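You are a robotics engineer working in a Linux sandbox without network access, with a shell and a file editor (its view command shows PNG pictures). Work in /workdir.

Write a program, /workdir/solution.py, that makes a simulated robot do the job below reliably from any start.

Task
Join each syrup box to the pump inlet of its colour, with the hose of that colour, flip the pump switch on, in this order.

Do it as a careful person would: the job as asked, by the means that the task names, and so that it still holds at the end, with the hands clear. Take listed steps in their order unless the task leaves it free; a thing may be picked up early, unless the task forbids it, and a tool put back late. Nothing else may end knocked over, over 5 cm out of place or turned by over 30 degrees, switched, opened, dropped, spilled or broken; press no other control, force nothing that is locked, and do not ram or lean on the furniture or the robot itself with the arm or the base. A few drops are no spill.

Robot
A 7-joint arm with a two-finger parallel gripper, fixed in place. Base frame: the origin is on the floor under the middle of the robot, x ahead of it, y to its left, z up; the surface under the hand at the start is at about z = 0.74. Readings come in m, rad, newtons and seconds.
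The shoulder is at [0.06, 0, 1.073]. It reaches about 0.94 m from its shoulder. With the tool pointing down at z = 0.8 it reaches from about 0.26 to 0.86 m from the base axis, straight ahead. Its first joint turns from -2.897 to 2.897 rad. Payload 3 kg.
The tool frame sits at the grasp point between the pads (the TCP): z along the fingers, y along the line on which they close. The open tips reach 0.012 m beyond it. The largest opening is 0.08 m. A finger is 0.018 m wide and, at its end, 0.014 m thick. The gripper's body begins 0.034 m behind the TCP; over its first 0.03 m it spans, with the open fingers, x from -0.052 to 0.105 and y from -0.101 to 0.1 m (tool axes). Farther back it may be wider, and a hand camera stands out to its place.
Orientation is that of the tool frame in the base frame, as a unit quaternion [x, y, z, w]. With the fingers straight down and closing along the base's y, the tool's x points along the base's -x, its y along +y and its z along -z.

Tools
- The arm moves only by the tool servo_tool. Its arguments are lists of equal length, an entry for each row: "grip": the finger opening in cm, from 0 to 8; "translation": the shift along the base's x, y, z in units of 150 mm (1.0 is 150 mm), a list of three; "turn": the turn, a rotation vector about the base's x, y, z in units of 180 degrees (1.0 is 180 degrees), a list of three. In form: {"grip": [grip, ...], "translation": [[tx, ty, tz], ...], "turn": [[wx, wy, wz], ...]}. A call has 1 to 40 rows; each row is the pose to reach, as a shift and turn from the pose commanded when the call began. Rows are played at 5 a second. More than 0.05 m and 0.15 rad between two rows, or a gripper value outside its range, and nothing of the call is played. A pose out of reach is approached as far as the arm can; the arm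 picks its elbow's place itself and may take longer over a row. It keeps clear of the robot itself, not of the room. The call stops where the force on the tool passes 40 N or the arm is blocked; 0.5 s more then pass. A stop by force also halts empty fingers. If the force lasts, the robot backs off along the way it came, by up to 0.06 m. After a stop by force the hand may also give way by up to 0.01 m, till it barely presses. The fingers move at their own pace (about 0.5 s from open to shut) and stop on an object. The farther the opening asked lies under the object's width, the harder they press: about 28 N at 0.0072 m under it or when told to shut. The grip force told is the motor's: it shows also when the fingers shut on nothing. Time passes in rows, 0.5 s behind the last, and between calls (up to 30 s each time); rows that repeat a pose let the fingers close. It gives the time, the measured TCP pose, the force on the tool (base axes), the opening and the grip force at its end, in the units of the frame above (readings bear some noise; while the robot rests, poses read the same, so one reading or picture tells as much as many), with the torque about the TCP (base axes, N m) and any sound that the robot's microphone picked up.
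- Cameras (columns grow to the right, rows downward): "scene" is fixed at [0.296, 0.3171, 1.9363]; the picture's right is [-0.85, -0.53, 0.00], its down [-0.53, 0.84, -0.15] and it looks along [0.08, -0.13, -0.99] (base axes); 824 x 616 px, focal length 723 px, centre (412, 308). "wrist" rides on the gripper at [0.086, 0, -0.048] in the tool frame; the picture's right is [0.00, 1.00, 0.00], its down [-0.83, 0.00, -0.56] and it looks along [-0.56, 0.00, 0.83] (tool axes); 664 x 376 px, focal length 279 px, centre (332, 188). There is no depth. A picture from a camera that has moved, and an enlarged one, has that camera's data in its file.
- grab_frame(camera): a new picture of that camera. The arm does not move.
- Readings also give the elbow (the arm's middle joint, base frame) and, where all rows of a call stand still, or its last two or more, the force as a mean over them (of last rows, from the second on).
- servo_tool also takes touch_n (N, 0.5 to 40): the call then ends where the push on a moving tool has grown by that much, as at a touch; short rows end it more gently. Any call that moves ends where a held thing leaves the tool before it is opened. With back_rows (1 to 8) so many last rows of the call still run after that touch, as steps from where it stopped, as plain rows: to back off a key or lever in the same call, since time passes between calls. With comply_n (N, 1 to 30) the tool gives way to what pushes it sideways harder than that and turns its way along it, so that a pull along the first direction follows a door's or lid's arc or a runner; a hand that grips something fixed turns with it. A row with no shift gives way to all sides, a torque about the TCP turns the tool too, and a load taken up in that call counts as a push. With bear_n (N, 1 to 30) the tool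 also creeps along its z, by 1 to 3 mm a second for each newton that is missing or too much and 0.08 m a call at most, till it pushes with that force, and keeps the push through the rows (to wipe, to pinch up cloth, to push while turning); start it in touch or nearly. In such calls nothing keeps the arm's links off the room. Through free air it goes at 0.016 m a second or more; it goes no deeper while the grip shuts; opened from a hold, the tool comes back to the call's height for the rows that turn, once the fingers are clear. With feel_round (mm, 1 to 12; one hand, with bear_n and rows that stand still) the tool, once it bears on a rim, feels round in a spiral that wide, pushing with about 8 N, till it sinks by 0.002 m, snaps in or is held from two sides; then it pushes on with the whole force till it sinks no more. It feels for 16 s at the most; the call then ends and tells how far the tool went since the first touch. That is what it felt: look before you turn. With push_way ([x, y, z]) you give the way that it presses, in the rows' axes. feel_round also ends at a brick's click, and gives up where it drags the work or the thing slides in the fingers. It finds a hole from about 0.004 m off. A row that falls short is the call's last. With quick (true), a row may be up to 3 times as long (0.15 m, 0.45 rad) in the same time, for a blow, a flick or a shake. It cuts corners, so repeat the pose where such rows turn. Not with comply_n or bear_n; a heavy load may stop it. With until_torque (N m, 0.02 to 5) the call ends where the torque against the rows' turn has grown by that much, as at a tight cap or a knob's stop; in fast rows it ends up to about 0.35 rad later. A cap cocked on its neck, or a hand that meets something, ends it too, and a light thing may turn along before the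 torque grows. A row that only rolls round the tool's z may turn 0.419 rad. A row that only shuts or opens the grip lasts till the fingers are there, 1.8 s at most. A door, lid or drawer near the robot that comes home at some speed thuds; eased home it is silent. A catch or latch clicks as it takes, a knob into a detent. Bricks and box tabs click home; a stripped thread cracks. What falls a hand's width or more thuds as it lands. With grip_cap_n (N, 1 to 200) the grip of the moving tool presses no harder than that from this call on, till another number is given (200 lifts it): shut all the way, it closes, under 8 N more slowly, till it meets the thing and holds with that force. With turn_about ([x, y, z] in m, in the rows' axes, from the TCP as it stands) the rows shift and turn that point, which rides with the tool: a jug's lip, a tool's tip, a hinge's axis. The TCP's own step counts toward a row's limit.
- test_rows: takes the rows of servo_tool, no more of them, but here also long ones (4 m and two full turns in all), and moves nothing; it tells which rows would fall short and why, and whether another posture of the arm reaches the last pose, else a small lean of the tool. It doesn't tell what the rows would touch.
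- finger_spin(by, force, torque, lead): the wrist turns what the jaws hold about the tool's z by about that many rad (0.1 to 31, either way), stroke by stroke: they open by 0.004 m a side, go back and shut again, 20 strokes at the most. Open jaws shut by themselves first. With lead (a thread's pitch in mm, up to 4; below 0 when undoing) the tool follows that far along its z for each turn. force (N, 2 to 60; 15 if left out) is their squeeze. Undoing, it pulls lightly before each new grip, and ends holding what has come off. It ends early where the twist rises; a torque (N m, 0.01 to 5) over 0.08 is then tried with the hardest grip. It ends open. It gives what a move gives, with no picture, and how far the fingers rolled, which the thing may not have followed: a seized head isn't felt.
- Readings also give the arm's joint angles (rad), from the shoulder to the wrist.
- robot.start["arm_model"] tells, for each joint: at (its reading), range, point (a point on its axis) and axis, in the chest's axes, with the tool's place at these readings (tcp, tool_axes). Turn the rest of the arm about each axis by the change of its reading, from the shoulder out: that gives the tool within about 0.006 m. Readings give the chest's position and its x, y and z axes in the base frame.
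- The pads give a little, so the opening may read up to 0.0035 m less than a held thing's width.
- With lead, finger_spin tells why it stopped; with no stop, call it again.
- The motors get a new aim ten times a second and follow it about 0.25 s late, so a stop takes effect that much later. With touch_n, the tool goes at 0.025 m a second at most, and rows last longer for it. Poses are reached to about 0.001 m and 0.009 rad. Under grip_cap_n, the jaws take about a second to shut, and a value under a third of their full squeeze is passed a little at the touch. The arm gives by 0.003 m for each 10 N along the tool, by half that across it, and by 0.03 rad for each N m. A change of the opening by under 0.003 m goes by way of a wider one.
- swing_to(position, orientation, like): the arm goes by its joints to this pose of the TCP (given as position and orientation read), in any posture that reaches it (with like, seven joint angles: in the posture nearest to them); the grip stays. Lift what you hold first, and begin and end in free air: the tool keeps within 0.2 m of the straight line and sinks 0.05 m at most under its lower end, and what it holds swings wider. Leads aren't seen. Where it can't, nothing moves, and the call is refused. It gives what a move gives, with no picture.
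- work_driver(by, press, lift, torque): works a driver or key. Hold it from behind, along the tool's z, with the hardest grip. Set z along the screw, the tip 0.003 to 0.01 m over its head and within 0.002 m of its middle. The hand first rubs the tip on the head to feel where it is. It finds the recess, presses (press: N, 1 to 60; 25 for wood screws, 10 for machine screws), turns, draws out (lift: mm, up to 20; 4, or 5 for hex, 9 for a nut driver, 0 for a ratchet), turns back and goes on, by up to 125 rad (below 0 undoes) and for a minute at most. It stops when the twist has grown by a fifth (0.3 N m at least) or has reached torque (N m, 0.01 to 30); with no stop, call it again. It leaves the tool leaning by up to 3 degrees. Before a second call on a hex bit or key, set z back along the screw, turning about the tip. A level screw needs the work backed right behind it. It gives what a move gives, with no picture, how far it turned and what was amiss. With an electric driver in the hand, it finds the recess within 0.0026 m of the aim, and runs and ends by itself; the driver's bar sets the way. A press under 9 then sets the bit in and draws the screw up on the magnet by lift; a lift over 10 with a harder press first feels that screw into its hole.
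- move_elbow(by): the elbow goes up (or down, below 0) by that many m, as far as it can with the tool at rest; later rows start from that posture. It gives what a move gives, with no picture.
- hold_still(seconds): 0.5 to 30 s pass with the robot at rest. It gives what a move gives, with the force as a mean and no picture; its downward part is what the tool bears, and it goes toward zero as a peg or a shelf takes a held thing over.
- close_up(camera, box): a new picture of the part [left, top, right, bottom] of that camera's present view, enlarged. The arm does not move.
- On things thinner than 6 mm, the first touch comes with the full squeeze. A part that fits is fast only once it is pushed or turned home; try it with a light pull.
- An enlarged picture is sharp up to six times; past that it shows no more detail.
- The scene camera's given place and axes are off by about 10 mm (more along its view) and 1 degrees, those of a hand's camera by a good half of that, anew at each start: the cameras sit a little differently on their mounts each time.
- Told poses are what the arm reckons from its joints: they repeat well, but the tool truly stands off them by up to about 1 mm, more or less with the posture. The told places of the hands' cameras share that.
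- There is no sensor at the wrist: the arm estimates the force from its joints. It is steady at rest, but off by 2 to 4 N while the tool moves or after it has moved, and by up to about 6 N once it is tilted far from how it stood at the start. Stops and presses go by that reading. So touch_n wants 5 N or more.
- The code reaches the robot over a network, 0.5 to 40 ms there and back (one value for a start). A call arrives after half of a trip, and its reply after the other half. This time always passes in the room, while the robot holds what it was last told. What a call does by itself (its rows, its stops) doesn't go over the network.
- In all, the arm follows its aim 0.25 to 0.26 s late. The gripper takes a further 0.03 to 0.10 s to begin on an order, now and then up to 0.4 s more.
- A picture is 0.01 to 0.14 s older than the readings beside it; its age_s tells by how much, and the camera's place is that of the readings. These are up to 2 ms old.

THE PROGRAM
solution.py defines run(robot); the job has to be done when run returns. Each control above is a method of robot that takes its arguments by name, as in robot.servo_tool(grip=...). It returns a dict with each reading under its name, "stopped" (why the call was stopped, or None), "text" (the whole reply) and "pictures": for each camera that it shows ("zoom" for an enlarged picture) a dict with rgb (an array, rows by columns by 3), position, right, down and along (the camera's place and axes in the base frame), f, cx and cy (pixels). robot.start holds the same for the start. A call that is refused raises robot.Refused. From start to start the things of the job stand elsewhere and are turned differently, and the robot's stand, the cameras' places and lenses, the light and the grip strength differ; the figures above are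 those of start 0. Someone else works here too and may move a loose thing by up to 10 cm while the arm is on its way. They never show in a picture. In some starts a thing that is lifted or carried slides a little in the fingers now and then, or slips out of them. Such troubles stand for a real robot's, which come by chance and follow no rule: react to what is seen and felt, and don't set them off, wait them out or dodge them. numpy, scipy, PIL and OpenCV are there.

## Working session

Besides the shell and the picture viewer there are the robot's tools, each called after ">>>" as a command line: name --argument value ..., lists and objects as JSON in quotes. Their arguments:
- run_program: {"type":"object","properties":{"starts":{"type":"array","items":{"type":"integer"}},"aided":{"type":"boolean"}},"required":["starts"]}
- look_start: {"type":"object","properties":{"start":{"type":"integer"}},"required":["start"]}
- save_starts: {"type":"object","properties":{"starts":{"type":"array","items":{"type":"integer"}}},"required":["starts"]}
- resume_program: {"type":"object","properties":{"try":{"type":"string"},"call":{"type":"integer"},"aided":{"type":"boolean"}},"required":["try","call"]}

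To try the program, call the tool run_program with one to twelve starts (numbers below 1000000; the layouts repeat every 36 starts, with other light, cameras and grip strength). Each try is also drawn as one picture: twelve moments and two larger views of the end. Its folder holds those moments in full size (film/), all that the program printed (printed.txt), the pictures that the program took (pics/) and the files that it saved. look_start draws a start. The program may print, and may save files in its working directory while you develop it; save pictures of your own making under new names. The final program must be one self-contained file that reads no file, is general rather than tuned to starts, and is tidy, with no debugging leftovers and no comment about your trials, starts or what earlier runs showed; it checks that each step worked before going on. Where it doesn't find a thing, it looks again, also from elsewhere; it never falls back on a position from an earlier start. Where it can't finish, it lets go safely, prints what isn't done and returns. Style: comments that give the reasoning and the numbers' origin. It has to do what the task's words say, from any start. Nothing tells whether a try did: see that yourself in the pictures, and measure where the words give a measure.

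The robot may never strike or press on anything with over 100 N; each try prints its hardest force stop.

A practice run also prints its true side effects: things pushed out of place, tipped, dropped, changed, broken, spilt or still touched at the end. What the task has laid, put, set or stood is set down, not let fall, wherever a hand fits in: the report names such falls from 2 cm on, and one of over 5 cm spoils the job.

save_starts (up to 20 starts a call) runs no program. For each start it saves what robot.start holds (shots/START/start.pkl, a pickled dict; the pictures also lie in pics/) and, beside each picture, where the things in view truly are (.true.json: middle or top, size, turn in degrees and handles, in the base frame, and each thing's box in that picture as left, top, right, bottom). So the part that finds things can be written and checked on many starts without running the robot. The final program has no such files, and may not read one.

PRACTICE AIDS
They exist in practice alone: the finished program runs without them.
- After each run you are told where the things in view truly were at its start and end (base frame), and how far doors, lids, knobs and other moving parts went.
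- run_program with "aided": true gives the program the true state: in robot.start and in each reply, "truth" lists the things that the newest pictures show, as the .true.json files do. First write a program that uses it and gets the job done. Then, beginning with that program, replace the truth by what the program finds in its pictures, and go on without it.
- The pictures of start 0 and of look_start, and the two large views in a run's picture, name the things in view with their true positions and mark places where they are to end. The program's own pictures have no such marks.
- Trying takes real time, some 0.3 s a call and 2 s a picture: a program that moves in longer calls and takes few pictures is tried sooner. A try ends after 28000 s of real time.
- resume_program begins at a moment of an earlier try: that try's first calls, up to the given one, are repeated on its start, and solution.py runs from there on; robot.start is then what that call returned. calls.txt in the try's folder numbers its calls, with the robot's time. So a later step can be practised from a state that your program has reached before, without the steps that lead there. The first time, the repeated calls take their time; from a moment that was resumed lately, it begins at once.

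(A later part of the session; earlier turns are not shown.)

```bash
cd /workdir && cat src/a_base.py src/c_arm.py
```

```text
"""Joins each syrup box to the pump inlet of its colour with the hose of that colour, then switches the pump on.

The pump and the six boxes stand in a row with their ports toward the robot, and the hoses lie before them.
1. Find the row, calibrate the hand camera on the white rings round the inlets, and measure the boxes' spouts.
2. Over and over: map the hoses from two views, then plug in a plug that lies free, or move a hose so that one
   does. Each step starts from new pictures, so a hose that was moved or has slipped is simply found again.
   A plug counts as joined when its latch is heard to snap, and for as long as later pictures show it in its port.
3. With all twelve plugs joined, slide the switch to ON and look that it stays there.

Units are m, rad and N. The row's frame has its origin on the floor under the middle of the pump's front, with
u into the boxes, v along the row to the left and z up. A pose is [x, y, z, yaw, tilt, roll] in the base frame:
the fingers lean from straight down by the tilt toward the yaw, with the camera trailing behind them.
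"""
from collections import Counter
from itertools import combinations

import cv2
import numpy as np
from scipy.optimize import least_squares
from scipy.sparse.csgraph import dijkstra
from scipy.spatial import cKDTree
from scipy.spatial.transform import Rotation

# ---------------------------------------------------------------------------------------------- The equipment
# Sizes are measured on the equipment. Where anything stands, and which colour is where, comes from the pictures.

TABLE = 0.74
BOX_TOP, BOX_DEPTH, BOX_HALF, LABEL_DEPTH = 0.89, 0.20, 0.043, 0.05
PUMP_TOP, PUMP_DEPTH, PUMP_HALF, KNOB_TOP = 0.84, 0.20, 0.125, 0.856
ROW_HALF = 0.395                                       # half the pump and three boxes of 0.09 m
PORT_Z = 0.785
INLET_SLOTS = (-0.10, -0.06, -0.02, 0.02, 0.06, 0.10)  # the inlets' places along the pump
INLET_RING, BOX_RING = 0.01475, 0.01665                # radii of the white lines round the ports
PLUG_RADIUS, BODY_RADIUS = 0.008, 0.0077               # a plug's eight-sided body: over its corners, and on average
PLUG_HALF, TIP_LENGTH, FERRULE_RADIUS = 0.015, 0.012, 0.005

# Hues in degrees, against the table as white. Brown is a dull orange, so chroma alone tells those two apart.
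HUES = {"red": (-20, 7), "brown": (7, 37), "orange": (7, 37), "yellow": (37, 70),
        "green": (85, 160), "blue": (195, 250)}
ORANGE_CHROMA = 0.37
CARDBOARD = ((24, 42), (0.25, 0.66), (0.60, 1.5))      # ranges of hue, saturation and value
UNSEEN, BARE = 0, 1
LABELS = {colour: k for k, colour in enumerate(HUES, 2)}


class Trouble(Exception):
    """A step did not work; whatever the hand holds must be put down before the next."""


class Caught(Exception):
    """The hand hangs in a hose, and any further move would tear the hose out."""


# --------------------------------------------------------------------------------------------------- Geometry

UP = np.array([0.0, 0.0, 1.0])


def heading(angle):
    return np.array([np.cos(angle), np.sin(angle), 0.0])


def bearing(vectors):
    return np.arctan2(vectors[..., 1], vectors[..., 0])


def turn(axis, angle):
    return Rotation.from_rotvec(np.asarray(axis, float) * angle).as_matrix()


def spun(points, yaws):
    """The points turned about the upright axis, once for each of the yaws."""
    cos, sin = np.cos(yaws)[..., None], np.sin(yaws)[..., None]
    x, y, z = np.atleast_2d(points).T
    return np.stack([cos * x - sin * y, sin * x + cos * y, z + 0 * cos], -1)


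def wrap(angle):
    return (angle + np.pi) % (2 * np.pi) - np.pi


def grid(*axes):
    """All combinations of the values, one in each row."""
    return np.stack(np.meshgrid(*axes, indexing="ij"), -1).reshape(-1, len(axes))


class Frame:
    """An upright frame with its origin on the floor."""

    def __init__(self, origin, yaw):
        self.origin, self.yaw = np.array([origin[0], origin[1], 0.0]), yaw
        self.axes = turn(UP, yaw)

    def world(self, local):
        return np.asarray(local, float) @ self.axes.T + self.origin

    def local(self, world):
        return (np.asarray(world, float) - self.origin) @ self.axes


# --------------------------------------------------------------------------------------------------- Pictures

def disc(diameter):
    return cv2.getStructuringElement(cv2.MORPH_ELLIPSE, (diameter, diameter))


def label_of(hue, chroma):
    labels = np.full(np.shape(hue), BARE)
    for colour, (low, high) in HUES.items():
        labels[(hue >= low) & (hue < high)] = LABELS[colour]
    return np.where((labels == LABELS["orange"]) & (chroma < ORANGE_CHROMA), LABELS["brown"], labels)


class View:
    """A picture freed of its colour cast, with its camera. The mount is the camera's shift and turn from its
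    told place, in its own axes."""

    def __init__(self, picture, white=None, mount=None):
        self.rgb = picture["rgb"]
        self.told_origin = np.array(picture["position"], float)
        self.told_axes = np.array([picture[k] for k in ("right", "down", "along")], float).T
        self.f, self.centre = picture["f"], np.array([picture["cx"], picture["cy"]], float)
        self.size = np.array(self.rgb.shape[1::-1])
        self.remount(np.zeros(6) if mount is None else mount)
        self.balance(self.guess_white() if white is None else white)

    def remount(self, mount):
        self.origin = self.told_origin + self.told_axes @ mount[:3]
        self.axes = self.told_axes @ Rotation.from_rotvec(mount[3:]).as_matrix()

    def guess_white(self):
        """Until the table's place is known, the palest quarter of the picture stands in for it."""
        pixels = self.rgb[::4, ::4].reshape(-1, 3).astype(float)
        pale = pixels[pixels.min(1) >= np.percentile(pixels.min(1), 75)]
        return np.median(pale, 0)

    def balance(self, white):
        self.white = white
        self.image = cv2.GaussianBlur(self.rgb.astype(np.float32), (0, 0), 0.6) / np.float32(white)
        self.hsv = cv2.cvtColor(self.image, cv2.COLOR_RGB2HSV)
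        # Hues run from -60 to 300 degrees, so that red is in one piece.
        self.hsv[..., 0] = (self.hsv[..., 0] + 60) % 360 - 60

    def labels(self, blur=5):
        """The colour of each pixel. A blurred edge is cut where the saturation has fallen to half."""
        hue, saturation, value = np.moveaxis(self.hsv, -1, 0)
        chroma = saturation * value
        strongest = cv2.dilate(saturation, disc(blur))
        # Shadows on the table stay under this saturation, and the grain of dark things under this chroma.
        painted = (saturation > 0.5 * strongest) & (strongest > 0.27) & (chroma > 0.07)
        # Gloss pales a stripe in the middle of a plug.
        painted |= (cv2.morphologyEx(np.uint8(painted), cv2.MORPH_CLOSE, disc(9)) > 0) & (saturation > 0.17)
        chroma = cv2.dilate(chroma, disc(blur))
        # The same gloss turns brown toward red, but leaves it duller than red is.
        return np.where(painted, label_of(hue + 6 * (chroma < 0.28), chroma), BARE).astype(np.uint8)

    def project(self, points):
        local = (np.asarray(points, float) - self.origin) @ self.axes
        return self.centre + self.f * local[..., :2] / np.maximum(local[..., 2:], 1e-6)

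    def on_plane(self, pixels, point, normal):
        rays = (np.asarray(pixels, float) - self.centre) / self.f @ self.axes[:, :2].T + self.axes[:, 2]
        return self.origin + rays * (((point - self.origin) @ normal) / (rays @ normal))[..., None]

    def pick(self, image, points):
        """The image's values at a list of points of any length; 0 outside the picture."""
        pixels = self.project(points)
        columns, rows = np.clip(pixels, 0, self.size - 1).astype(int).T
        return image[rows, columns] * ((pixels >= 0) & (pixels < self.size)).all(1)

    def sample(self, image, points, blend=cv2.INTER_LINEAR):
        """The image's values at an array of points, blended between pixels."""
        # Pixel k covers k to k + 1, so its middle is at k + 0.5.
        pixels = np.clip(self.project(points) - 0.5, -1e4, 1e4).astype(np.float32)
        shape = pixels.shape[:-1]
        pixels = pixels.reshape(-1, shape[-1], 2)
        values = cv2.remap(image, pixels[..., 0], pixels[..., 1], blend)
        return values.reshape(shape + image.shape[2:])


# ---------------------------------------------------------------------------------------------------- The arm

SHOULDER = np.array([0.06, 0.0, 1.073])
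MAST = np.array([-0.167, 0.162])            # the post on the robot's own stand, which the elbow can reach
POINTING_DOWN = np.diag([-1.0, 1.0, -1.0])
CRUISE = BOX_TOP + 0.05                     # at this height of the TCP the whole hand passes over the boxes
# Points on the outside of the hand, in the tool's axes.
HAND = np.concatenate([
    grid([-0.02, 0.02], np.linspace(-0.1, 0.1, 21), [-0.037]),       # the body's face
    grid([-0.03, 0.03], np.linspace(-0.1, 0.1, 11), [-0.07, -0.1]),  # the body farther back
    grid([-0.052], [-0.02, 0, 0.02], [-0.045, -0.085]),              # the block opposite the camera
    grid([0.07, 0.105], [-0.015, 0.015], [-0.053, -0.085]),          # the camera
    grid([-0.009, 0.009], [-0.028, 0.028], [0.012]),                 # the finger tips at the working opening
    spun([0.05, 0, -0.11], np.arange(8) * np.pi / 4)[:, 0],          # the wrist
])


def attitude(pose):
    """The tool's axes at a pose, or at each of an array of poses."""
    turns = Rotation.from_euler("ZXY", (pose[..., [3, 5, 4]] * [1, 1, -1]).reshape(-1, 3)).as_matrix()
    return turns.reshape(*pose.shape[:-1], 3, 3) @ POINTING_DOWN


def pose_at(position, yaw, tilt, roll=0.0):
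    return np.array([*position, yaw, tilt, roll], float)


def pose_of(position, axes):
    yaw, roll, pitch = Rotation.from_matrix(axes @ POINTING_DOWN).as_euler("ZXY")
    return pose_at(position, yaw, -pitch, roll)


def shifted(pose, shift):
    return pose + np.r_[shift, 0, 0, 0]


def hand_at(positions, axes):
    return HAND @ np.swapaxes(axes, -1, -2) + positions[..., None, :]


def azimuth_of(poses):
    return bearing(poses[..., :3] - SHOULDER)


def facing(poses):
    """The yaw against the arm's own direction, unwound to the span of the last joint: 45 +- 164 degrees."""
    return wrap(poses[..., 3] - azimuth_of(poses) - np.pi / 4) + np.pi / 4


def cramp(poses):
    """By how much the wrist, 0.207 m behind the TCP, is too near to the shoulder's upright axis. Within 0.33 m
    of it the elbow is folded almost to its end, unless it is swung to one side."""
    wrists = poses[..., :3] - 0.207 * attitude(poses)[..., 2]
    return np.maximum(0.33 - np.linalg.norm((wrists - SHOULDER)[..., :2], axis=-1), 0)


def raised(pose, height):
    """The pose at this height, and so far from the base that it is not cramped."""
    return shifted(pose, (height - pose[2]) * UP + cramp(pose) * heading(azimuth_of(pose)))


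def steps_along(way, metres, radians):
    """Poses along straight lines through a list of poses, from its first on, in steps of at most this size."""
    steps = []
    for start, goal in zip(way, way[1:]):
        change = goal - start
        change[3] = wrap(change[3])
        count = max(np.linalg.norm(change[:3]) / metres, abs(change[3:]).sum() / radians, 1)
        steps += [start + change * share for share in np.linspace(0, 1, int(np.ceil(count)) + 1)[1:]]
    return steps


class Joints:
    """The arm's kinematics, from its own model. The spare joint is used to choose postures from which a whole
    step can be done without meeting the end of a joint."""

    def __init__(self, start):
        model = start["arm_model"]
        chest, axes = np.array(start["chest position"]), np.array(start["chest axes"]).T
        self.zero = np.array(model["at"])
        self.low, self.high = np.array(model["range"]).T
        self.low[3] += 0.3  # a straight elbow could not move the tool along the arm
        self.axes = np.array(model["axis"]) @ axes.T
        self.axes /= np.linalg.norm(self.axes, axis=1, keepdims=True)
        self.points = np.array(model["point"]) @ axes.T + chest
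        self.tcp = axes @ model["tcp"] + chest
        self.tool = axes @ np.array(model["tool_axes"]).T

    def forward(self, angles):
        """The TCP, the tool's axes, and each joint's axis and a point on it."""
        turns = Rotation.from_rotvec(self.axes * (angles - self.zero)[:, None]).as_matrix()
        rotation, shift = np.eye(3), np.zeros(3)
        axes, points = [], []
        for step, axis, point in zip(turns, self.axes, self.points):
            axes.append(rotation @ axis)
            points.append(rotation @ point + shift)
            shift = shift + rotation @ (point - step @ point)
            rotation = rotation @ step
        return rotation @ self.tcp + shift, rotation @ self.tool, np.array(axes), np.array(points)

    def pose(self, angles):
        return pose_of(*self.forward(angles)[:2])

    def margins(self, angles, axes, points):
        """How far the joints are from their ends, the elbow from the mast and the forearm's bracket from the
        shoulder's drum (0.1 m counts as 1 rad), and how fast each joint changes that."""
        margins, rates = [angles - self.low, self.high - angles], [np.eye(7), -np.eye(7)]
        bracket = points[4] + 0.12 * axes[5]
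        drum = points[1] + np.clip((bracket - points[1]) @ axes[1], -0.1, 0.1) * axes[1]
        for point, other, movers in ((points[3], np.r_[MAST, points[3, 2]], [1, 1, 1, 0, 0, 0, 0]),
                                     (bracket, drum, [0, 1, 1, 1, 1, 0, 0])):
            # The middles of these parts are 0.1 m apart when they touch.
            distance = np.linalg.norm(point - other)
            margins.append([10 * (distance - 0.1)])
            rates.append(10 * np.cross(axes, point - points) @ (point - other) / distance * movers)
        return np.concatenate(margins), np.vstack(rates)

    def solve(self, pose, like, liking, turn_weight=1e5):
        """Joint angles for a pose and their least margin, which is -1 if the pose is not reached. Damped least
        squares weighs the pose first, then margins of 0.28 rad, then the likeness to the given angles."""
        goal, angles = attitude(pose), like.copy()
        scale = np.array([1e6] * 3 + [turn_weight] * 3)
        for _ in range(50):
            tcp, tool, axes, points = self.forward(angles)
            jacobian = np.c_[np.cross(axes, tcp - points), axes].T
            error = np.r_[pose[:3] - tcp, Rotation.from_matrix(goal @ tool.T).as_rotvec()]
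            margins, rates = self.margins(angles, axes, points)
            lacking, rates = 0.28 - margins[margins < 0.28], rates[margins < 0.28]
            step = np.linalg.solve(jacobian.T * scale @ jacobian + 30 * rates.T @ rates + np.diag(liking + 0.5),
                                   jacobian.T * scale @ error + 30 * rates.T @ lacking - liking * (angles - like))
            angles = angles + step * min(1, 0.4 / abs(step).max())
            if abs(step).max() < 2e-3:
                break
        # Reached means within 2 mm and, at the full weight of the turn, 0.02 rad.
        if np.linalg.norm(error[:3]) > 0.002 or turn_weight * error[3:] @ error[3:] > 40:
            return angles, -1.0
        return angles, margins.min()

    def follow(self, poses, angles):
        """The joint angles after going through these poses, and the least margin on the way."""
        margin = np.inf
        for pose in poses:
            if margin > 0:
                angles, left = self.solve(pose, angles, np.ones(7))
                margin = min(margin, left)
        return angles, margin

    def posture(self, poses, present):
        """Joint angles for the first pose from which the others follow, and their margin. The elbow is tried
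        upright and swung to either side; given enough margin, a near and upright posture wins."""
        azimuth, roll = azimuth_of(poses[0]), -facing(poses[0])
        best = (-np.inf, present, -1.0)
        for elbow, wrist in ((0, 0), (0.4, 1.2), (-0.4, -1.2), (-0.5, 2.3), (0.8, -2.0), (1.0, 0), (-1.0, 0)):
            like = np.array([azimuth - elbow, 0.5, elbow, 2.0, wrist, 0.6, roll - wrist])
            first, margin = self.solve(poses[0], like, np.array([0, 0, 1.0, 0, 0.3, 0, 0]))
            margin = min(margin, self.follow(poses[1:], first)[1])
            score = min(margin, 0.25) - 0.02 * np.linalg.norm(first - present) - 0.03 * first[2] ** 2
            if margin > 0 and score > best[0]:
                best = (score, first, margin)
            if margin > 0.4:
                break
        return best[1:]


class Arm:
    """Moves to poses in the base frame. Short, exact moves go by the servo's rows; long ones by swings of the
    joints, each checked beforehand against the boxes, the pump and the table."""

    def __init__(self, robot):
        self.robot, self.reply = robot, robot.start
        self.joints = Joints(robot.start)
        self.aim = self.pose  # the pose last commanded, from which the servo's rows count
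        # How far points are from anything solid. Until the row is known, all under the boxes' tops counts as solid.
        self.gap = lambda points: points[..., 2] - BOX_TOP
        self.grip = min(robot.start["gripper_width"], 0.08)
        self.sounds, self.random = [], np.random.default_rng(0)

    @property
    def pose(self):
        return pose_of(self.reply["position"], Rotation.from_quat(self.reply["orientation"]).as_matrix())

    @property
    def angles(self):
        return np.array(self.reply["joint angles"])

    @property
    def force(self):
        return np.array(self.reply["wrist_force"])

    @property
    def width(self):
        return self.reply["gripper_width"]

    def rows(self, poses):
        """The poses in the servo's units: cm, 150 mm and 180 degrees."""
        back = attitude(self.aim).T
        return dict(grip=[100 * self.grip] * len(poses),
                    translation=[((p[:3] - self.aim[:3]) / 0.15).tolist() for p in poses],
                    turn=[(Rotation.from_matrix(attitude(p) @ back).as_rotvec() / np.pi).tolist() for p in poses])

    def note(self, reply, goal):
        """Takes in a reply, and tells whether the goal was reached."""
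        self.reply = reply
        if reply.get("heard"):
            self.sounds.append(str(reply["heard"]))
        arrived = not reply["stopped"] and not any("out of reach" in key for key in reply)
        self.aim = goal if arrived else self.pose
        DBG.arm(self)
        return arrived

    def play(self, poses, **options):
        # Twenty rows of 0.14 rad keep a call under half a turn, where its rotation vectors would flip.
        for k in range(0, len(poses), 20):
            part = poses[k:k + 20]
            if not self.note(self.robot.servo_tool(**self.rows(part), **options), part[-1]):
                return False
        return True

    def move(self, *goals, speed=0.12, **options):
        """Straight lines through the goals. Rows come five a second and may turn 0.15 rad."""
        return self.play(steps_along([self.aim, *goals], speed / 5, 0.14), **options)

        self.grip = opening
        self.play([self.aim])

    def reaches(self, *poses):
        return self.joints.posture(poses, self.angles)[1] > 0.06

    def posture(self, poses):
        angles, margin = self.joints.posture(poses, self.angles)
        DBG.log('swing', np.round(angles, 1), 'margin %.2f' % margin)
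        if margin <= 0:
            raise Trouble("a pose is out of reach")
        return angles

    def is_clear(self, way):
        """Whether the hand stays 6 mm clear along straight lines, or as clear as at their ends."""
        poses = np.array([way[0], *steps_along(way, 0.005, 0.05)])
        gaps = self.gap(hand_at(poses[:, :3], attitude(poses))).min(1)
        return gaps.min() >= min(0.006, *gaps[[0, -1]] - 0.002)

    def over(self, pose):
        """The pose at cruising height from which a straight line leads to this one. Where a box keeps a cramped
        hand from moving outward, it stays right above, and is more upright there if the joints can follow that."""
        high, above = raised(pose, CRUISE), shifted(pose, (CRUISE - pose[2]) * UP)
        if self.is_clear([pose, high]):
            return high
        upright = pose_at(above[:3], pose[3], 0.4 * pose[4])
        return upright if self.reaches(upright, pose) else above

    def sweep(self, postures):
        """The places of the TCP in these postures, and how far the arm is from all else: the hand from the
        solids and from the 4 cm in which hoses lie, the 5 cm thick links from the solids, the arm from itself."""
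        states = [self.joints.forward(angles) for angles in postures]
        margins = [self.joints.margins(angles, *state[2:])[0][-2:].min() for angles, state in zip(postures, states)]
        tcps, axes, _, points = map(np.array, zip(*states))
        hand = hand_at(tcps, axes)
        return tcps, np.min([np.minimum(self.gap(hand), hand[..., 2] - TABLE - 0.04).min(1),
                             self.gap(points[:, 3:5]).min(1) - 0.05, 0.025 + 0.1 * np.array(margins)], 0)

    def swing_once(self, pose, like):
        try:
            reply = self.robot.swing_to(position=pose[:3].tolist(), like=like.tolist(),
                                        orientation=Rotation.from_matrix(attitude(pose)).as_quat().tolist())
        except self.robot.Refused:
            DBG.log('refused', np.round(like, 2))
            return False
        if not self.note(reply, pose):
            raise Trouble("a swing was stopped")
        return True

    def try_swing(self, end, stray, goal=None):
        """Turns the joints evenly to end, if the arm stays 2.5 cm clear (or as clear as where it is, or at the
        goal), strays no farther from the straight line, and sinks less than the 5 cm that the robot allows."""
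        tcps, gaps = self.sweep(np.linspace(self.angles, end, 13))
        wanted = min(0.025, gaps[0] - 0.002, np.inf if goal is None else gaps[-1] - 0.002)
        return (gaps.min() >= wanted and tcps[:, 2].min() > min(tcps[0, 2], tcps[-1, 2]) - 0.04
                and np.linalg.norm(tcps - np.linspace(tcps[0], tcps[-1], 13), axis=1).max() < stray
                and self.swing_once(self.joints.pose(end) if goal is None else goal, end))

    def roam(self, goal, then=()):
        """Any clear way for the empty hand, to a posture from which the poses in then follow: straight for the
        joints, else through a more upright posture, else through random ones, with more leeway at each attempt."""
        end, joints = self.posture([goal, *then]), self.joints
        for attempt in range(240):
            middle = (self.angles + end) / 2
            upright = np.array([azimuth_of((self.aim + goal) / 2), -0.2, 0, 1.9, 0, 1.4, middle[6]])
            middle += attempt % 4 / 3 * (upright - middle) + (attempt % 40 > 3) * self.random.normal(0, 0.4, 7)
            middle = np.clip(middle, joints.low + 0.1, joints.high - 0.1)
            way = np.r_[np.linspace(self.angles, middle, 9)[1:], np.linspace(middle, end, 9)[1:]]
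            tcps, gaps = self.sweep([self.angles, *way])
            stray = cKDTree(np.linspace(tcps[0], tcps[-1], 20)).query(tcps)[0].max()
            if (gaps.min() < min(0.025, *gaps[[0, -1]] - 0.002) or stray > 0.2 + 0.002 * attempt
                    or tcps[:, 2].min() < tcps[[0, -1], 2].min() - 0.04):
                way = []
            # The robot refuses a swing that strays 0.2 m, so each goes only as far along the way as it will take.
            while len(way):
                if self.try_swing(end, 0.15, goal):
                    return
                reached = (k for k in range(len(way) - 2, -1, -1) if self.try_swing(way[k], 0.15))
                way = way[next(reached, len(way)) + 1:]
            if attempt % 40 == 39:
                self.rise(0.06)
        self.by_rows(goal, 0.2 * UP)

    def rise(self, height):
        """Straight up, with the hand leaning as the joints like it."""
        DBG.log('rise')
        for share in (1, 0.5, 0.25):
            like, _ = self.joints.solve(shifted(self.aim, share * height * UP), self.angles, np.ones(7), 10)
            if self.try_swing(like, 0.025):
                return

    def swing(self, goal, then=(), aside=0.2 * UP):
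        """A way within 2.5 cm of the straight line, as a tethered plug needs it, in the present posture if the
        poses in then allow that. A long way goes in stages, which bow aside where the line is blocked."""
        start, origin = self.angles, self.aim
        end, margin = self.joints.follow(steps_along([origin, goal], 0.1, 0.6), start)
        if margin < 0.03 or self.joints.follow(then, end)[1] < 0.03:
            DBG.log('fresh')
            end = self.posture([goal, *then])
        done = 0.0
        while not self.try_swing(end, 0.025, goal):
            for turn_weight, stride, detour in grid([10, 0.01], [0.5, 0.3, 0.15, 0.07], [0, 0.2, 0.5, 1]):
                share = done + max(stride * (1 - done), 0.05)
                pose, even = shifted(origin + (goal - origin) * share, detour * aside), start + (end - start) * share
                pose[3] = self.joints.pose(even)[3]
                like, _ = self.joints.solve(pose, even, np.ones(7), turn_weight)
                # A stage must also bring the joints on, or the last one would have to do all of that.
                gain = np.linalg.norm(self.angles - end) - np.linalg.norm(like - end)
                if (share < 1 and gain > 0.5 * (share - done) * np.linalg.norm(end - start)
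                        and self.try_swing(like, 0.025)):
                    done = share
                    break
            else:
                self.by_rows(goal, aside)
                return

    def by_rows(self, goal, aside):
        """Leaves the posture to the servo, on a clear way that the robot says it can follow."""
        DBG.log('swing by rows')
        straight = [self.aim, *steps_along([self.aim, goal], 0.01, 0.1)]
        ways = ([self.aim, shifted(straight[len(straight) // 2], detour * aside), goal] for detour in (0, 0.2, 0.5, 1))
        way = next(filter(self.is_clear, ways), None)
        if (way is None or self.robot.test_rows(**self.rows(steps_along(way, 0.04, 0.2)[-40:])).get("would fall short")
                or not self.move(*way[1:])):
            raise Trouble("the arm found no way")

    def travel(self, pose, then=(), speed=0.15):
        """A straight way through free air. Near the base the servo would fold the elbow to its end."""
        if cramp(pose) > 0.02:
            self.swing(pose, then)
        elif not self.move(pose, speed=speed):
            raise Trouble("the way was blocked")

    def go(self, pose, then=()):
        """Up to cruising height, across, and down to the pose."""
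        if self.aim[2] < CRUISE - 0.01 and not self.move(self.over(self.aim), speed=0.2):
            self.rise(max(CRUISE - self.aim[2], 0.02))
        if pose[2] >= CRUISE:
            self.roam(pose, then)
        else:
            self.roam(self.over(pose), [pose, *then])
            self.travel(pose, then)

    def go_near(self, pose):
        """A place to look from need not be exact: it is drawn toward the middle of the reach until it is in it."""
        for _ in range(15):
            if self.reaches(pose):
                break
            outward = (pose[:3] - SHOULDER) * [1, 1, 0]
            distance = np.linalg.norm(outward)
            pose = shifted(pose, 0.02 * outward / distance * np.sign(0.5 - distance))
        self.go(pose)
```

```bash
cd /workdir && cat src/e_map.py && cat t_cal.py lib.py sub.py build.sh final.sh src/dbg.py
```

```text
# -------------------------------------------------------------------------------------------- Plugs and hoses

class Plug:
    """The coloured body of a plug; its x axis points to the tip."""

    def __init__(self, centre, yaw, pitch=0.0):
        self.centre, self.yaw, self.pitch = np.array(centre, float), yaw, pitch
        self.axes = turn(UP, yaw) @ turn((0, -1, 0), pitch)

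    def world(self, local):
        return np.asarray(local, float) @ self.axes.T + self.centre

    def borders(self, eye):
        """Where the body's colour ends as seen from over one end (the far rim, the near ferrule and the two
        sides): points, ways along the border and ways out of it, in the plug's axes."""
        x, y, z = (eye - self.centre) @ self.axes
        front, grazing = np.arctan2(z, y), np.arccos(BODY_RADIUS / np.hypot(y, z))
        axis, half, borders = np.array([-np.sign(x), 0, 0]), PLUG_HALF - 0.0005, []
        for angle in front + np.linspace(-1.1, 1.1, 11):
            spoke = np.array([0, np.cos(angle), np.sin(angle)])
            borders += [(half * axis + BODY_RADIUS * spoke, np.cross(axis, spoke), axis),
                        (-half * axis + FERRULE_RADIUS * spoke, np.cross(axis, spoke), -axis)]
        for angle, x in grid([front - grazing, front + grazing], np.linspace(-0.012, 0.012, 11)):
            spoke = np.array([0, np.cos(angle), np.sin(angle)])
            borders.append((x * axis + BODY_RADIUS * spoke, axis, spoke))
        return np.swapaxes(borders, 0, 1)


def fit_plug(views, colour, plug):
    """Fits the plug's outline to close views, seeking each border within 7 mm at first and 1 mm at last.
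    None unless over half of the 44 border points agree to 0.5 mm."""
    scales = [view.f / np.linalg.norm(plug.centre - view.origin) / 1000 for view in views]
    # In the hand's shadow orange passes for brown.
    kin = [LABELS[other] for other in HUES if HUES[other] == HUES[colour]]
    masks = [np.float32(np.isin(view.labels(int(2 * scale) | 1), kin)) for view, scale in zip(views, scales)]
    for span in (7.0, 5.0, 3.0, 1.5, 1.0):
        found = []
        for view, mask, scale in zip(views, masks, scales):
            points, along, out = plug.borders(view.origin)
            pixels = view.project(plug.world(points))
            along, out = [view.project(plug.world(points + 1e-4 * way)) - pixels for way in (along, out)]
            normals = along[:, ::-1] * [1, -1] / np.linalg.norm(along, axis=1, keepdims=True)
            normals *= np.sign((normals * out).sum(1, keepdims=True))
            steps = np.linspace(-span, span, 57) * scale
            lines = pixels[:, None] + normals[:, None] * steps[:, None]
            inside = cv2.remap(mask, np.float32(lines - 0.5), None, cv2.INTER_LINEAR) > 0.5
            distance = np.where(inside[:, :-1] & ~inside[:, 1:], abs(steps[:-1]), np.inf)
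            good = np.isfinite(distance.min(1))
            border = (lines[:, :-1] + lines[:, 1:])[good, distance[good].argmin(1)] / 2
            found.append((view, points[good], border, normals[good] / scale))

        def misfit(values):
            # Where the views leave it open, the plug lies level on the table, to within 4 mm and 0.2 rad.
            trial = Plug(values[:3], *values[3:])
            return np.concatenate([[(values[2] - TABLE - PLUG_RADIUS) / 0.004, values[4] / 0.2]]
                                  + [((view.project(trial.world(points)) - border) * normals).sum(1)
                                     for view, points, border, normals in found])

        fit = least_squares(misfit, [*plug.centre, plug.yaw, plug.pitch], loss="cauchy", f_scale=span / 3,
                            x_scale=[1e-3] * 3 + [0.05] * 2, max_nfev=20)
        plug = Plug(fit.x[:3], *fit.x[3:])
    agreeing = (abs(fit.fun) < 0.5).sum() / len(views)
    DBG.log('fit', colour, np.round(fit.x[:3], 4), np.round(np.degrees(fit.x[3:]), 1), 'agree', agreeing)
    # A plug can slope only as far as its middle is off the table.
    slope = max(plug.centre[2] - TABLE - BODY_RADIUS, 0) / PLUG_HALF
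    return Plug(plug.centre, plug.yaw, np.clip(plug.pitch, -slope, slope)) if agreeing > 22 else None


def find_edge(views, row):
    """The u of the table's front edge: the sharpest change along the row that both views put at the same place.
    Only what lies at the table's height does that."""
    depths, line = np.arange(-0.31, -0.17, 0.001), np.arange(-0.1, 0.1, 0.002)
    strengths = []
    for view in views:
        points = grid(depths, line + row.local(view.origin)[1], [TABLE]).reshape(len(depths), -1, 3)
        profile = np.median(view.sample(view.image, row.world(points)), 1)
        strengths.append(np.linalg.norm(profile[4:] - profile[:-4], axis=1))
    return depths[2 + np.min(strengths, 0).argmax()]


class Sheet:
    """One picture laid flat on the table in 1 mm cells, each coloured cell at the height at which a second
    picture agrees with it."""
    CORNER, SHAPE = np.array([-0.29, -0.66]), (400, 1320)  # the whole table before the row, in its frame
    HEIGHTS = np.arange(0.004, 0.053, 0.004)               # from a hose on the table to one at the ports' height

    def __init__(self, views, labels, station):
        (view, other), row = views, station.row
        self.row = row
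        u, v = (np.arange(count) / 1000 + corner for count, corner in zip(self.SHAPE, self.CORNER))
        flat = row.world(grid(u, v, [TABLE + PLUG_RADIUS])).reshape(*self.SHAPE, 3)
        self.labels = view.sample(labels[0], flat, cv2.INTER_NEAREST)
        self.labels[u < station.edge - 0.02] = UNSEEN
        cells = self.labels > BARE
        own, rays = self.labels[cells], flat[cells] - view.origin
        best, self.points = np.full(len(own), -np.inf), flat
        agreement, points = np.zeros(self.SHAPE, np.float32), flat[cells]
        weight = cv2.blur(np.float32(cells), (11, 11))[cells]
        for height in self.HEIGHTS:
            level = view.origin + rays * (TABLE + height - view.origin[2]) / rays[:, 2:]
            seen = other.pick(labels[1], level)
            # A place that the other view has hidden counts half. Where heights tie, the table wins.
            agreement[cells] = np.where(seen == own, 1.0, 0.5 * (seen != BARE))
            score = cv2.blur(agreement, (11, 11))[cells] / weight - 5 * abs(height - PLUG_RADIUS)
            points[score > best], best = level[score > best], np.maximum(score, best)
        self.points[cells] = points
        self.labels[cells] = np.where(best > 0.25, own, UNSEEN)

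    def pieces(self, colour):
        """Points on each unbroken piece of a hose, 2 mm apart."""
        # Colour fringes are under 3 mm wide, and specks smaller than a hose's cross-section.
        cells = cv2.morphologyEx(np.uint8(self.labels == LABELS[colour]), cv2.MORPH_OPEN, disc(3))
        count, parts, sizes, _ = cv2.connectedComponentsWithStats(cells)
        return [self.points[::2, ::2][parts[::2, ::2] == k] for k in range(1, count) if sizes[k, cv2.CC_STAT_AREA] > 50]

    def plugs(self, colour):
        """A 13 mm disc fits into a plug of 16 by 30 mm, but not into the 8 mm hose."""
        cells = np.uint8(self.labels == LABELS[colour])
        thick = cv2.morphologyEx(cv2.morphologyEx(cells, cv2.MORPH_CLOSE, disc(5)), cv2.MORPH_OPEN, disc(13))
        count, parts = cv2.connectedComponents(thick)
        strand = self.points[(cells > 0) & (cv2.dilate(thick, disc(7)) == 0)][:, :2]
        for part in range(1, count):
            centre = self.points[(parts == part) & (cells > 0)].mean(0)
            spreads, axes = np.linalg.eigh(np.cov(self.row.axes[:2, :2] @ np.argwhere(parts == part).T / 1000))
            width, length = np.sqrt(12 * spreads)  # the sides of a rectangle with these variances
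            if not (0.021 < length < 0.044 and 0.011 < width < 0.022 and centre[2] < TABLE + 0.026):
                continue
            # The hose leaves the rear end, past the bare 10 mm ferrule.
            ahead, astern = [(np.linalg.norm(strand - centre[:2] - way * 0.033 * axes[:, 1], axis=1) < 0.011).sum()
                             for way in (1, -1)]
            if max(ahead, astern) > 15 + 1.5 * min(ahead, astern):
                yield Plug(centre, bearing(axes[:, 1] * np.sign(astern - ahead)))


def breaks_between(pieces):
    """The middles of the gaps in a hose. Another that crosses it at only 5 degrees hides 8 cm of it."""
    for one, other in combinations(pieces, 2):
        gaps, nearest = cKDTree(one[:, :2]).query(other[:, :2])
        if gaps.min() < 0.08:
            yield (one[nearest[gaps.argmin()]] + other[gaps.argmin()]) / 2


def hose_labels(view, station):
    """The colour of each pixel. The boxes and the pump bear the hoses' colours too, so they are blanked out."""
    labels = view.labels()
    for frame, near, far, half, top in station.solids():
        corners = frame.world(grid([near - 0.005, far], [-half - 0.004, half + 0.004], [TABLE, top + 0.004]))
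        cv2.fillConvexPoly(labels, cv2.convexHull(np.clip(view.project(corners), -9e3, 9e3).astype(np.int32)), UNSEEN)
    return labels


def shows_lifted_hose(view, station):
    """Whether a hose has come up with the hand. It then looks 15 to 40 pixels thick. From cruising height only
    the plugs on the table look as thick, and they are under 70 pixels long."""
    labels = hose_labels(view, station)
    for label in LABELS.values():
        thick, broad = (cv2.morphologyEx(np.uint8(labels == label), cv2.MORPH_OPEN, disc(size)) for size in (15, 41))
        sizes = cv2.connectedComponentsWithStats(thick - broad * thick)[2][1:]
        if (np.hypot(sizes[:, cv2.CC_STAT_WIDTH], sizes[:, cv2.CC_STAT_HEIGHT]) > 80).any():
            return True
    return False


class TableMap:
    """For each colour, points on its hose, the breaks in it and its free plugs, from two views."""

    def __init__(self, views, station):
        self.views = views
        labels = [hose_labels(view, station) for view in views]
        sheets = [Sheet(views[::way], labels[::way], station) for way in (1, -1)]
        self.hoses, self.breaks, self.plugs = {}, {}, {}
        for colour in HUES:
            first, second = (sheet.pieces(colour) for sheet in sheets)
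            self.hoses[colour], self.plugs[colour] = np.vstack([np.zeros((0, 3)), *first, *second]), []
            self.breaks[colour] = [*breaks_between(first), *breaks_between(second)]
            for plug in (plug for sheet in sheets for plug in sheet.plugs(colour)):
                known = [other.centre for other in self.plugs[colour]]
                known += [station.ports[port].world([-0.025, 0, PORT_Z]) for port in station.seated]
                if all(np.linalg.norm(plug.centre - centre) > 0.02 for centre in known):
                    self.plugs[colour].append(plug)
        self.others = {colour: cKDTree(np.concatenate([self.hoses[other] for other in HUES if other != colour])[:, :2])
                       for colour in HUES}

    def lengths(self, colour, root):
        """The length of hose from its root on, as a function of places on it."""
        nodes = np.unique(np.round(np.vstack([root, self.hoses[colour]])[:, :2] / 0.005), axis=0) * 0.005
        tree, hops = cKDTree(nodes), np.linalg.norm(nodes[:, None] - nodes, axis=-1)
        # Long hops count for more, so a hidden stretch is bridged only where no way leads round.
        order, before = dijkstra(hops * (1 + hops / 0.012), indices=tree.query(root[:2])[1], return_predecessors=True)
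        lengths = np.zeros(len(nodes))
        for k in np.argsort(order)[1:]:
            lengths[k] = lengths[before[k]] + hops[k, before[k]]
        return lambda points: lengths[tree.query(points[..., :2])[1]]

    def room(self, colour, poses, shape):
        """How far a flat shape that rides with each pose stays from the hoses of other colours, up to 4 cm."""
        points = (spun(shape, poses[..., 3]) + poses[..., None, :3])[..., :2]
        return np.minimum(self.others[colour].query(points, distance_upper_bound=0.04)[0].min(-1), 0.04)


from lib import *
d='runs/039_start64'
views,st=load_map(sorted(glob.glob(d+'/d*_map.pkl'))[0]); white=views[0].white
row=find_row([load_pic(d+'/pics/000_scene.png'),load_pic(d+'/pics/000_wrist.png')]); print(row[0],row[1].origin,row[1].yaw); row=row[1]
fs=sorted(glob.glob(d+'/pics/*zoom.png'))[:12]
for f in fs:
    v=load_pic(f,white)
    print(f[-12:],[(c,np.round(row.local(fr.origin)[:2]*1e3).tolist(),len(p)) for c,fr,p in find_rings(v,row,INLET_RING,(-0.05,0.05),(-0.15,0.15),count=6)])
mont(fs[:8],4,380,'tmp/m.png')
import pickle,json,glob,time,sys,os
from mont import mont
exec(''.join(open(f).read() for f in sorted(glob.glob('/workdir/src/[a-z]_*.py'))+['/workdir/src/dbg.py']))
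np.set_printoptions(precision=3,suppress=True,linewidth=220)
DBG.log=staticmethod(print)
def load_map(f):
    pics,white,mount,row,edge,ports,seated=pickle.load(open(f,'rb'))
    st=Station(Frame(*row)); st.edge=edge; st.ports={k:Frame(*v) for k,v in ports.items()}; st.seated=seated
    return [View(P,white,mount) for P in pics],st
def load_pic(f,white=None,mount=None):
    P=json.load(open(f.replace('.png','.json'))); P['rgb']=cv2.imread(f)[...,::-1].copy()
    return View(P,white,mount)
def sub(f,a,b):
    f='src/'+f; s=open(f).read(); assert s.count(a)==1,(f,a,s.count(a)); open(f,'w').write(s.replace(a,b))
#!/bin/sh
cat src/a_base.py src/b_row.py src/c_arm.py src/e_map.py src/f_station.py src/g_plan.py src/h_job.py src/dbg.py "$@" > solution.py
python3 -c "import ast;ast.parse(open('solution.py').read())"
#!/bin/sh
cat src/a_base.py src/b_row.py src/c_arm.py src/e_map.py src/f_station.py src/g_plan.py src/h_job.py | grep -v '^ *DBG\.' > solution.py
python3 -c "import ast;ast.parse(open('solution.py').read())"; grep -c DBG solution.py; awk 'length>120{print FILENAME": "FNR": "length}' solution.py; python3 -m pyflakes solution.py 2>/dev/null; wc solution.py
import pickle as _pk
class DBG:
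    n = 0
    rings = []
    verbose = True
    @staticmethod
    def arm(a):
        l = a.reply
        if DBG.verbose:
            p = a.pose
            DBG.log('  t%.1f' % l['t'], np.round(p[:3], 4).tolist(), np.round(np.degrees(p[3:]), 1).tolist(), 'F', l['wrist_force'], 'w', l['gripper_width'], 'q', np.round(l['joint angles'], 1).tolist(), (l['stopped'] or '')[:75], l.get('heard', ''), l.get('the tool went since the first touch', ''), *[v for k, v in l.items() if 'out of reach' in k])
    @staticmethod
    def log(*a):
        with open('log.txt', 'a') as f: print(*a, file=f)
    @staticmethod
    def save(name, obj):
        _pk.dump(obj, open('d%03d_%s.pkl' % (DBG.n, name), 'wb')); DBG.n += 1


def _dbgdraw(table, station):
    cols = {'red': (0, 0, 255), 'brown': (30, 60, 110), 'orange': (0, 140, 255), 'yellow': (0, 220, 220), 'green': (0, 170, 0), 'blue': (255, 80, 0)}
    row = station.row; v = table.views[0]
    side = np.sign(np.mean([row.local(w.origin)[1] for w in table.views]))
    v0 = 0.58 if side > 0 else 0.2
    pts = row.world(grid(0.03 - np.arange(330) / 1000, v0 - np.arange(780) / 1000, [0.748])).reshape(330, 780, 3)
    real = np.clip(v.sample(v.image, pts)[..., ::-1] * 190, 0, 255).astype(np.uint8)
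    im = np.full((330, 780, 3), 235, np.uint8); im[int((0.03 - station.edge) * 1000):] = 170
    def cell(p):
        l = row.local(p); return int((v0 - l[1]) * 1000), int((0.03 - l[0]) * 1000)
    for c in LABELS:
        for p in table.hoses[c]:
            w = min(max(p[2] - 0.75, 0) / 0.05, 0.7); x, y = cell(p)
            if 0 <= x < 779 and 0 <= y < 329: im[y:y + 2, x:x + 2] = np.array(cols[c]) * (1 - w) + 235 * w
    for c in LABELS:
        for p in table.plugs[c]:
            cv2.arrowedLine(im, cell(p.centre), cell(p.centre + 0.035 * heading(p.yaw)), (0, 0, 0), 2)
            cv2.putText(im, '%d' % round((p.centre[2] - TABLE) * 1000), cell(p.centre + 0.012 * row.axes[:, 0]), 0, 0.45, (0, 0, 0), 1)
    for f in station.ports.values(): cv2.line(im, cell(f.world([0, -0.015, 0])), cell(f.world([0, 0.015, 0])), (0, 0, 0), 2)
    DBG.cell = cell
    return real, im
def _dbgmap(table, station):
    DBG.last = 'm%03d.png' % DBG.n; DBG.pair = _dbgdraw(table, station); v = table.views[0]
    cv2.imwrite(DBG.last, np.hstack(DBG.pair))
    DBG.log('MAP m%03d' % DBG.n)
    DBG.save('map', ([dict(rgb=v.rgb, position=v.told_origin, right=v.told_axes[:, 0], down=v.told_axes[:, 1], along=v.told_axes[:, 2], f=v.f, cx=v.centre[0], cy=v.centre[1]) for v in table.views], v.white, DBG.eyes.mount, (station.row.origin, station.row.yaw), station.edge, {k: (f.origin, f.yaw) for k, f in station.ports.items()}, set(station.seated)))
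DBG.map = _dbgmap


def _dbghand(job, name):
    P = job.robot.close_up(camera='wrist', box=[249, 270, 415, 364])['pictures']['zoom']
    cv2.imwrite('h%03d_%s.png' % (DBG.n, name), P['rgb'][::2, ::2, ::-1]); DBG.n += 1
DBG.hand = _dbghand



def _dbgboth(job, name):
    P = job.robot.grab_frame(camera='wrist')['pictures']['wrist']['rgb']
    sc = View(job.robot.start['pictures']['scene']); c = sc.project(job.arm.aim[:3] * [1, 1, 0] + 0.78 * UP)
    x, y = int(np.clip(c[0] - 165, 0, 824 - 330)), int(np.clip(c[1] - 123, 0, 616 - 247))
    Q = job.robot.close_up(camera='scene', box=[x, y, x + 330, y + 247])['pictures']['zoom']['rgb']
    cv2.imwrite('b%03d_%s.jpg' % (DBG.n, name), np.hstack([P, cv2.resize(Q, (503, 376))])[..., ::-1]); DBG.n += 1
DBG.both = _dbgboth

DBG.notes = {}
DBG.note = lambda way, *a: DBG.notes.__setitem__(id(way), (way, a))
DBG.plans = lambda p: None
DBG.trouble = lambda: DBG.log('TROUBLE', __import__('sys').exc_info()[1])
DBG.end = lambda job: print(dict(Counter(job.arm.sounds)))
def _dbgshift(st, cost, way):
    end, centre, yaw = DBG.notes[id(way)][1]; DBG.notes.clear()
    row = st.row; L = lambda p: np.round(row.local(p[:3])[:2] * 1e3); A = lambda a: round(np.degrees(wrap(a - row.yaw)))
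    grip, goal = way[0], way[-1]
    DBG.log('fetch?' if len(way) > 5 else 'shift?', end.port, 'seen' if end.seen else 'GUESS', 'cost %.1f' % cost, 'plug', L(end.plug.centre), A(end.plug.yaw), 'to', L(centre), A(yaw), 'grip', L(grip), A(grip[3]), round(np.degrees(grip[4])), 'z%.0f' % ((grip[2] - TABLE) * 1e3), 'to', L(goal), A(goal[3]))
    if hasattr(DBG, 'pair'):
        im = DBG.pair[0]
        cv2.arrowedLine(im, DBG.cell(grip[:3]), DBG.cell(goal[:3]), (255, 0, 255), 1)
        cv2.line(im, DBG.cell(grip[:3] + 0.026 * heading(grip[3] + np.pi / 2)), DBG.cell(grip[:3] - 0.026 * heading(grip[3] + np.pi / 2)), (255, 0, 255), 2)
        cv2.arrowedLine(im, DBG.cell(centre), DBG.cell(centre + 0.03 * heading(yaw)), (255, 255, 0), 2)
        cv2.imwrite(DBG.last, np.hstack(DBG.pair))
DBG.shift = _dbgshift

def _dbgfit(views, plug, fitted):
    ims = []
    for v in views:
        im = np.clip(v.image[..., ::-1] * 200, 0, 255).astype(np.uint8).copy()
        p = fitted or plug
        for q in v.project(p.world(p.borders(v.origin)[0])): cv2.circle(im, (int(q[0]), int(q[1])), 1, (0, 255, 0) if fitted else (255, 0, 255), -1)
        ims.append(im[:, 144:520])
    cv2.imwrite('f%03d.jpg' % DBG.n, np.hstack(ims)); DBG.n += 1
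DBG.fit = _dbgfit
```

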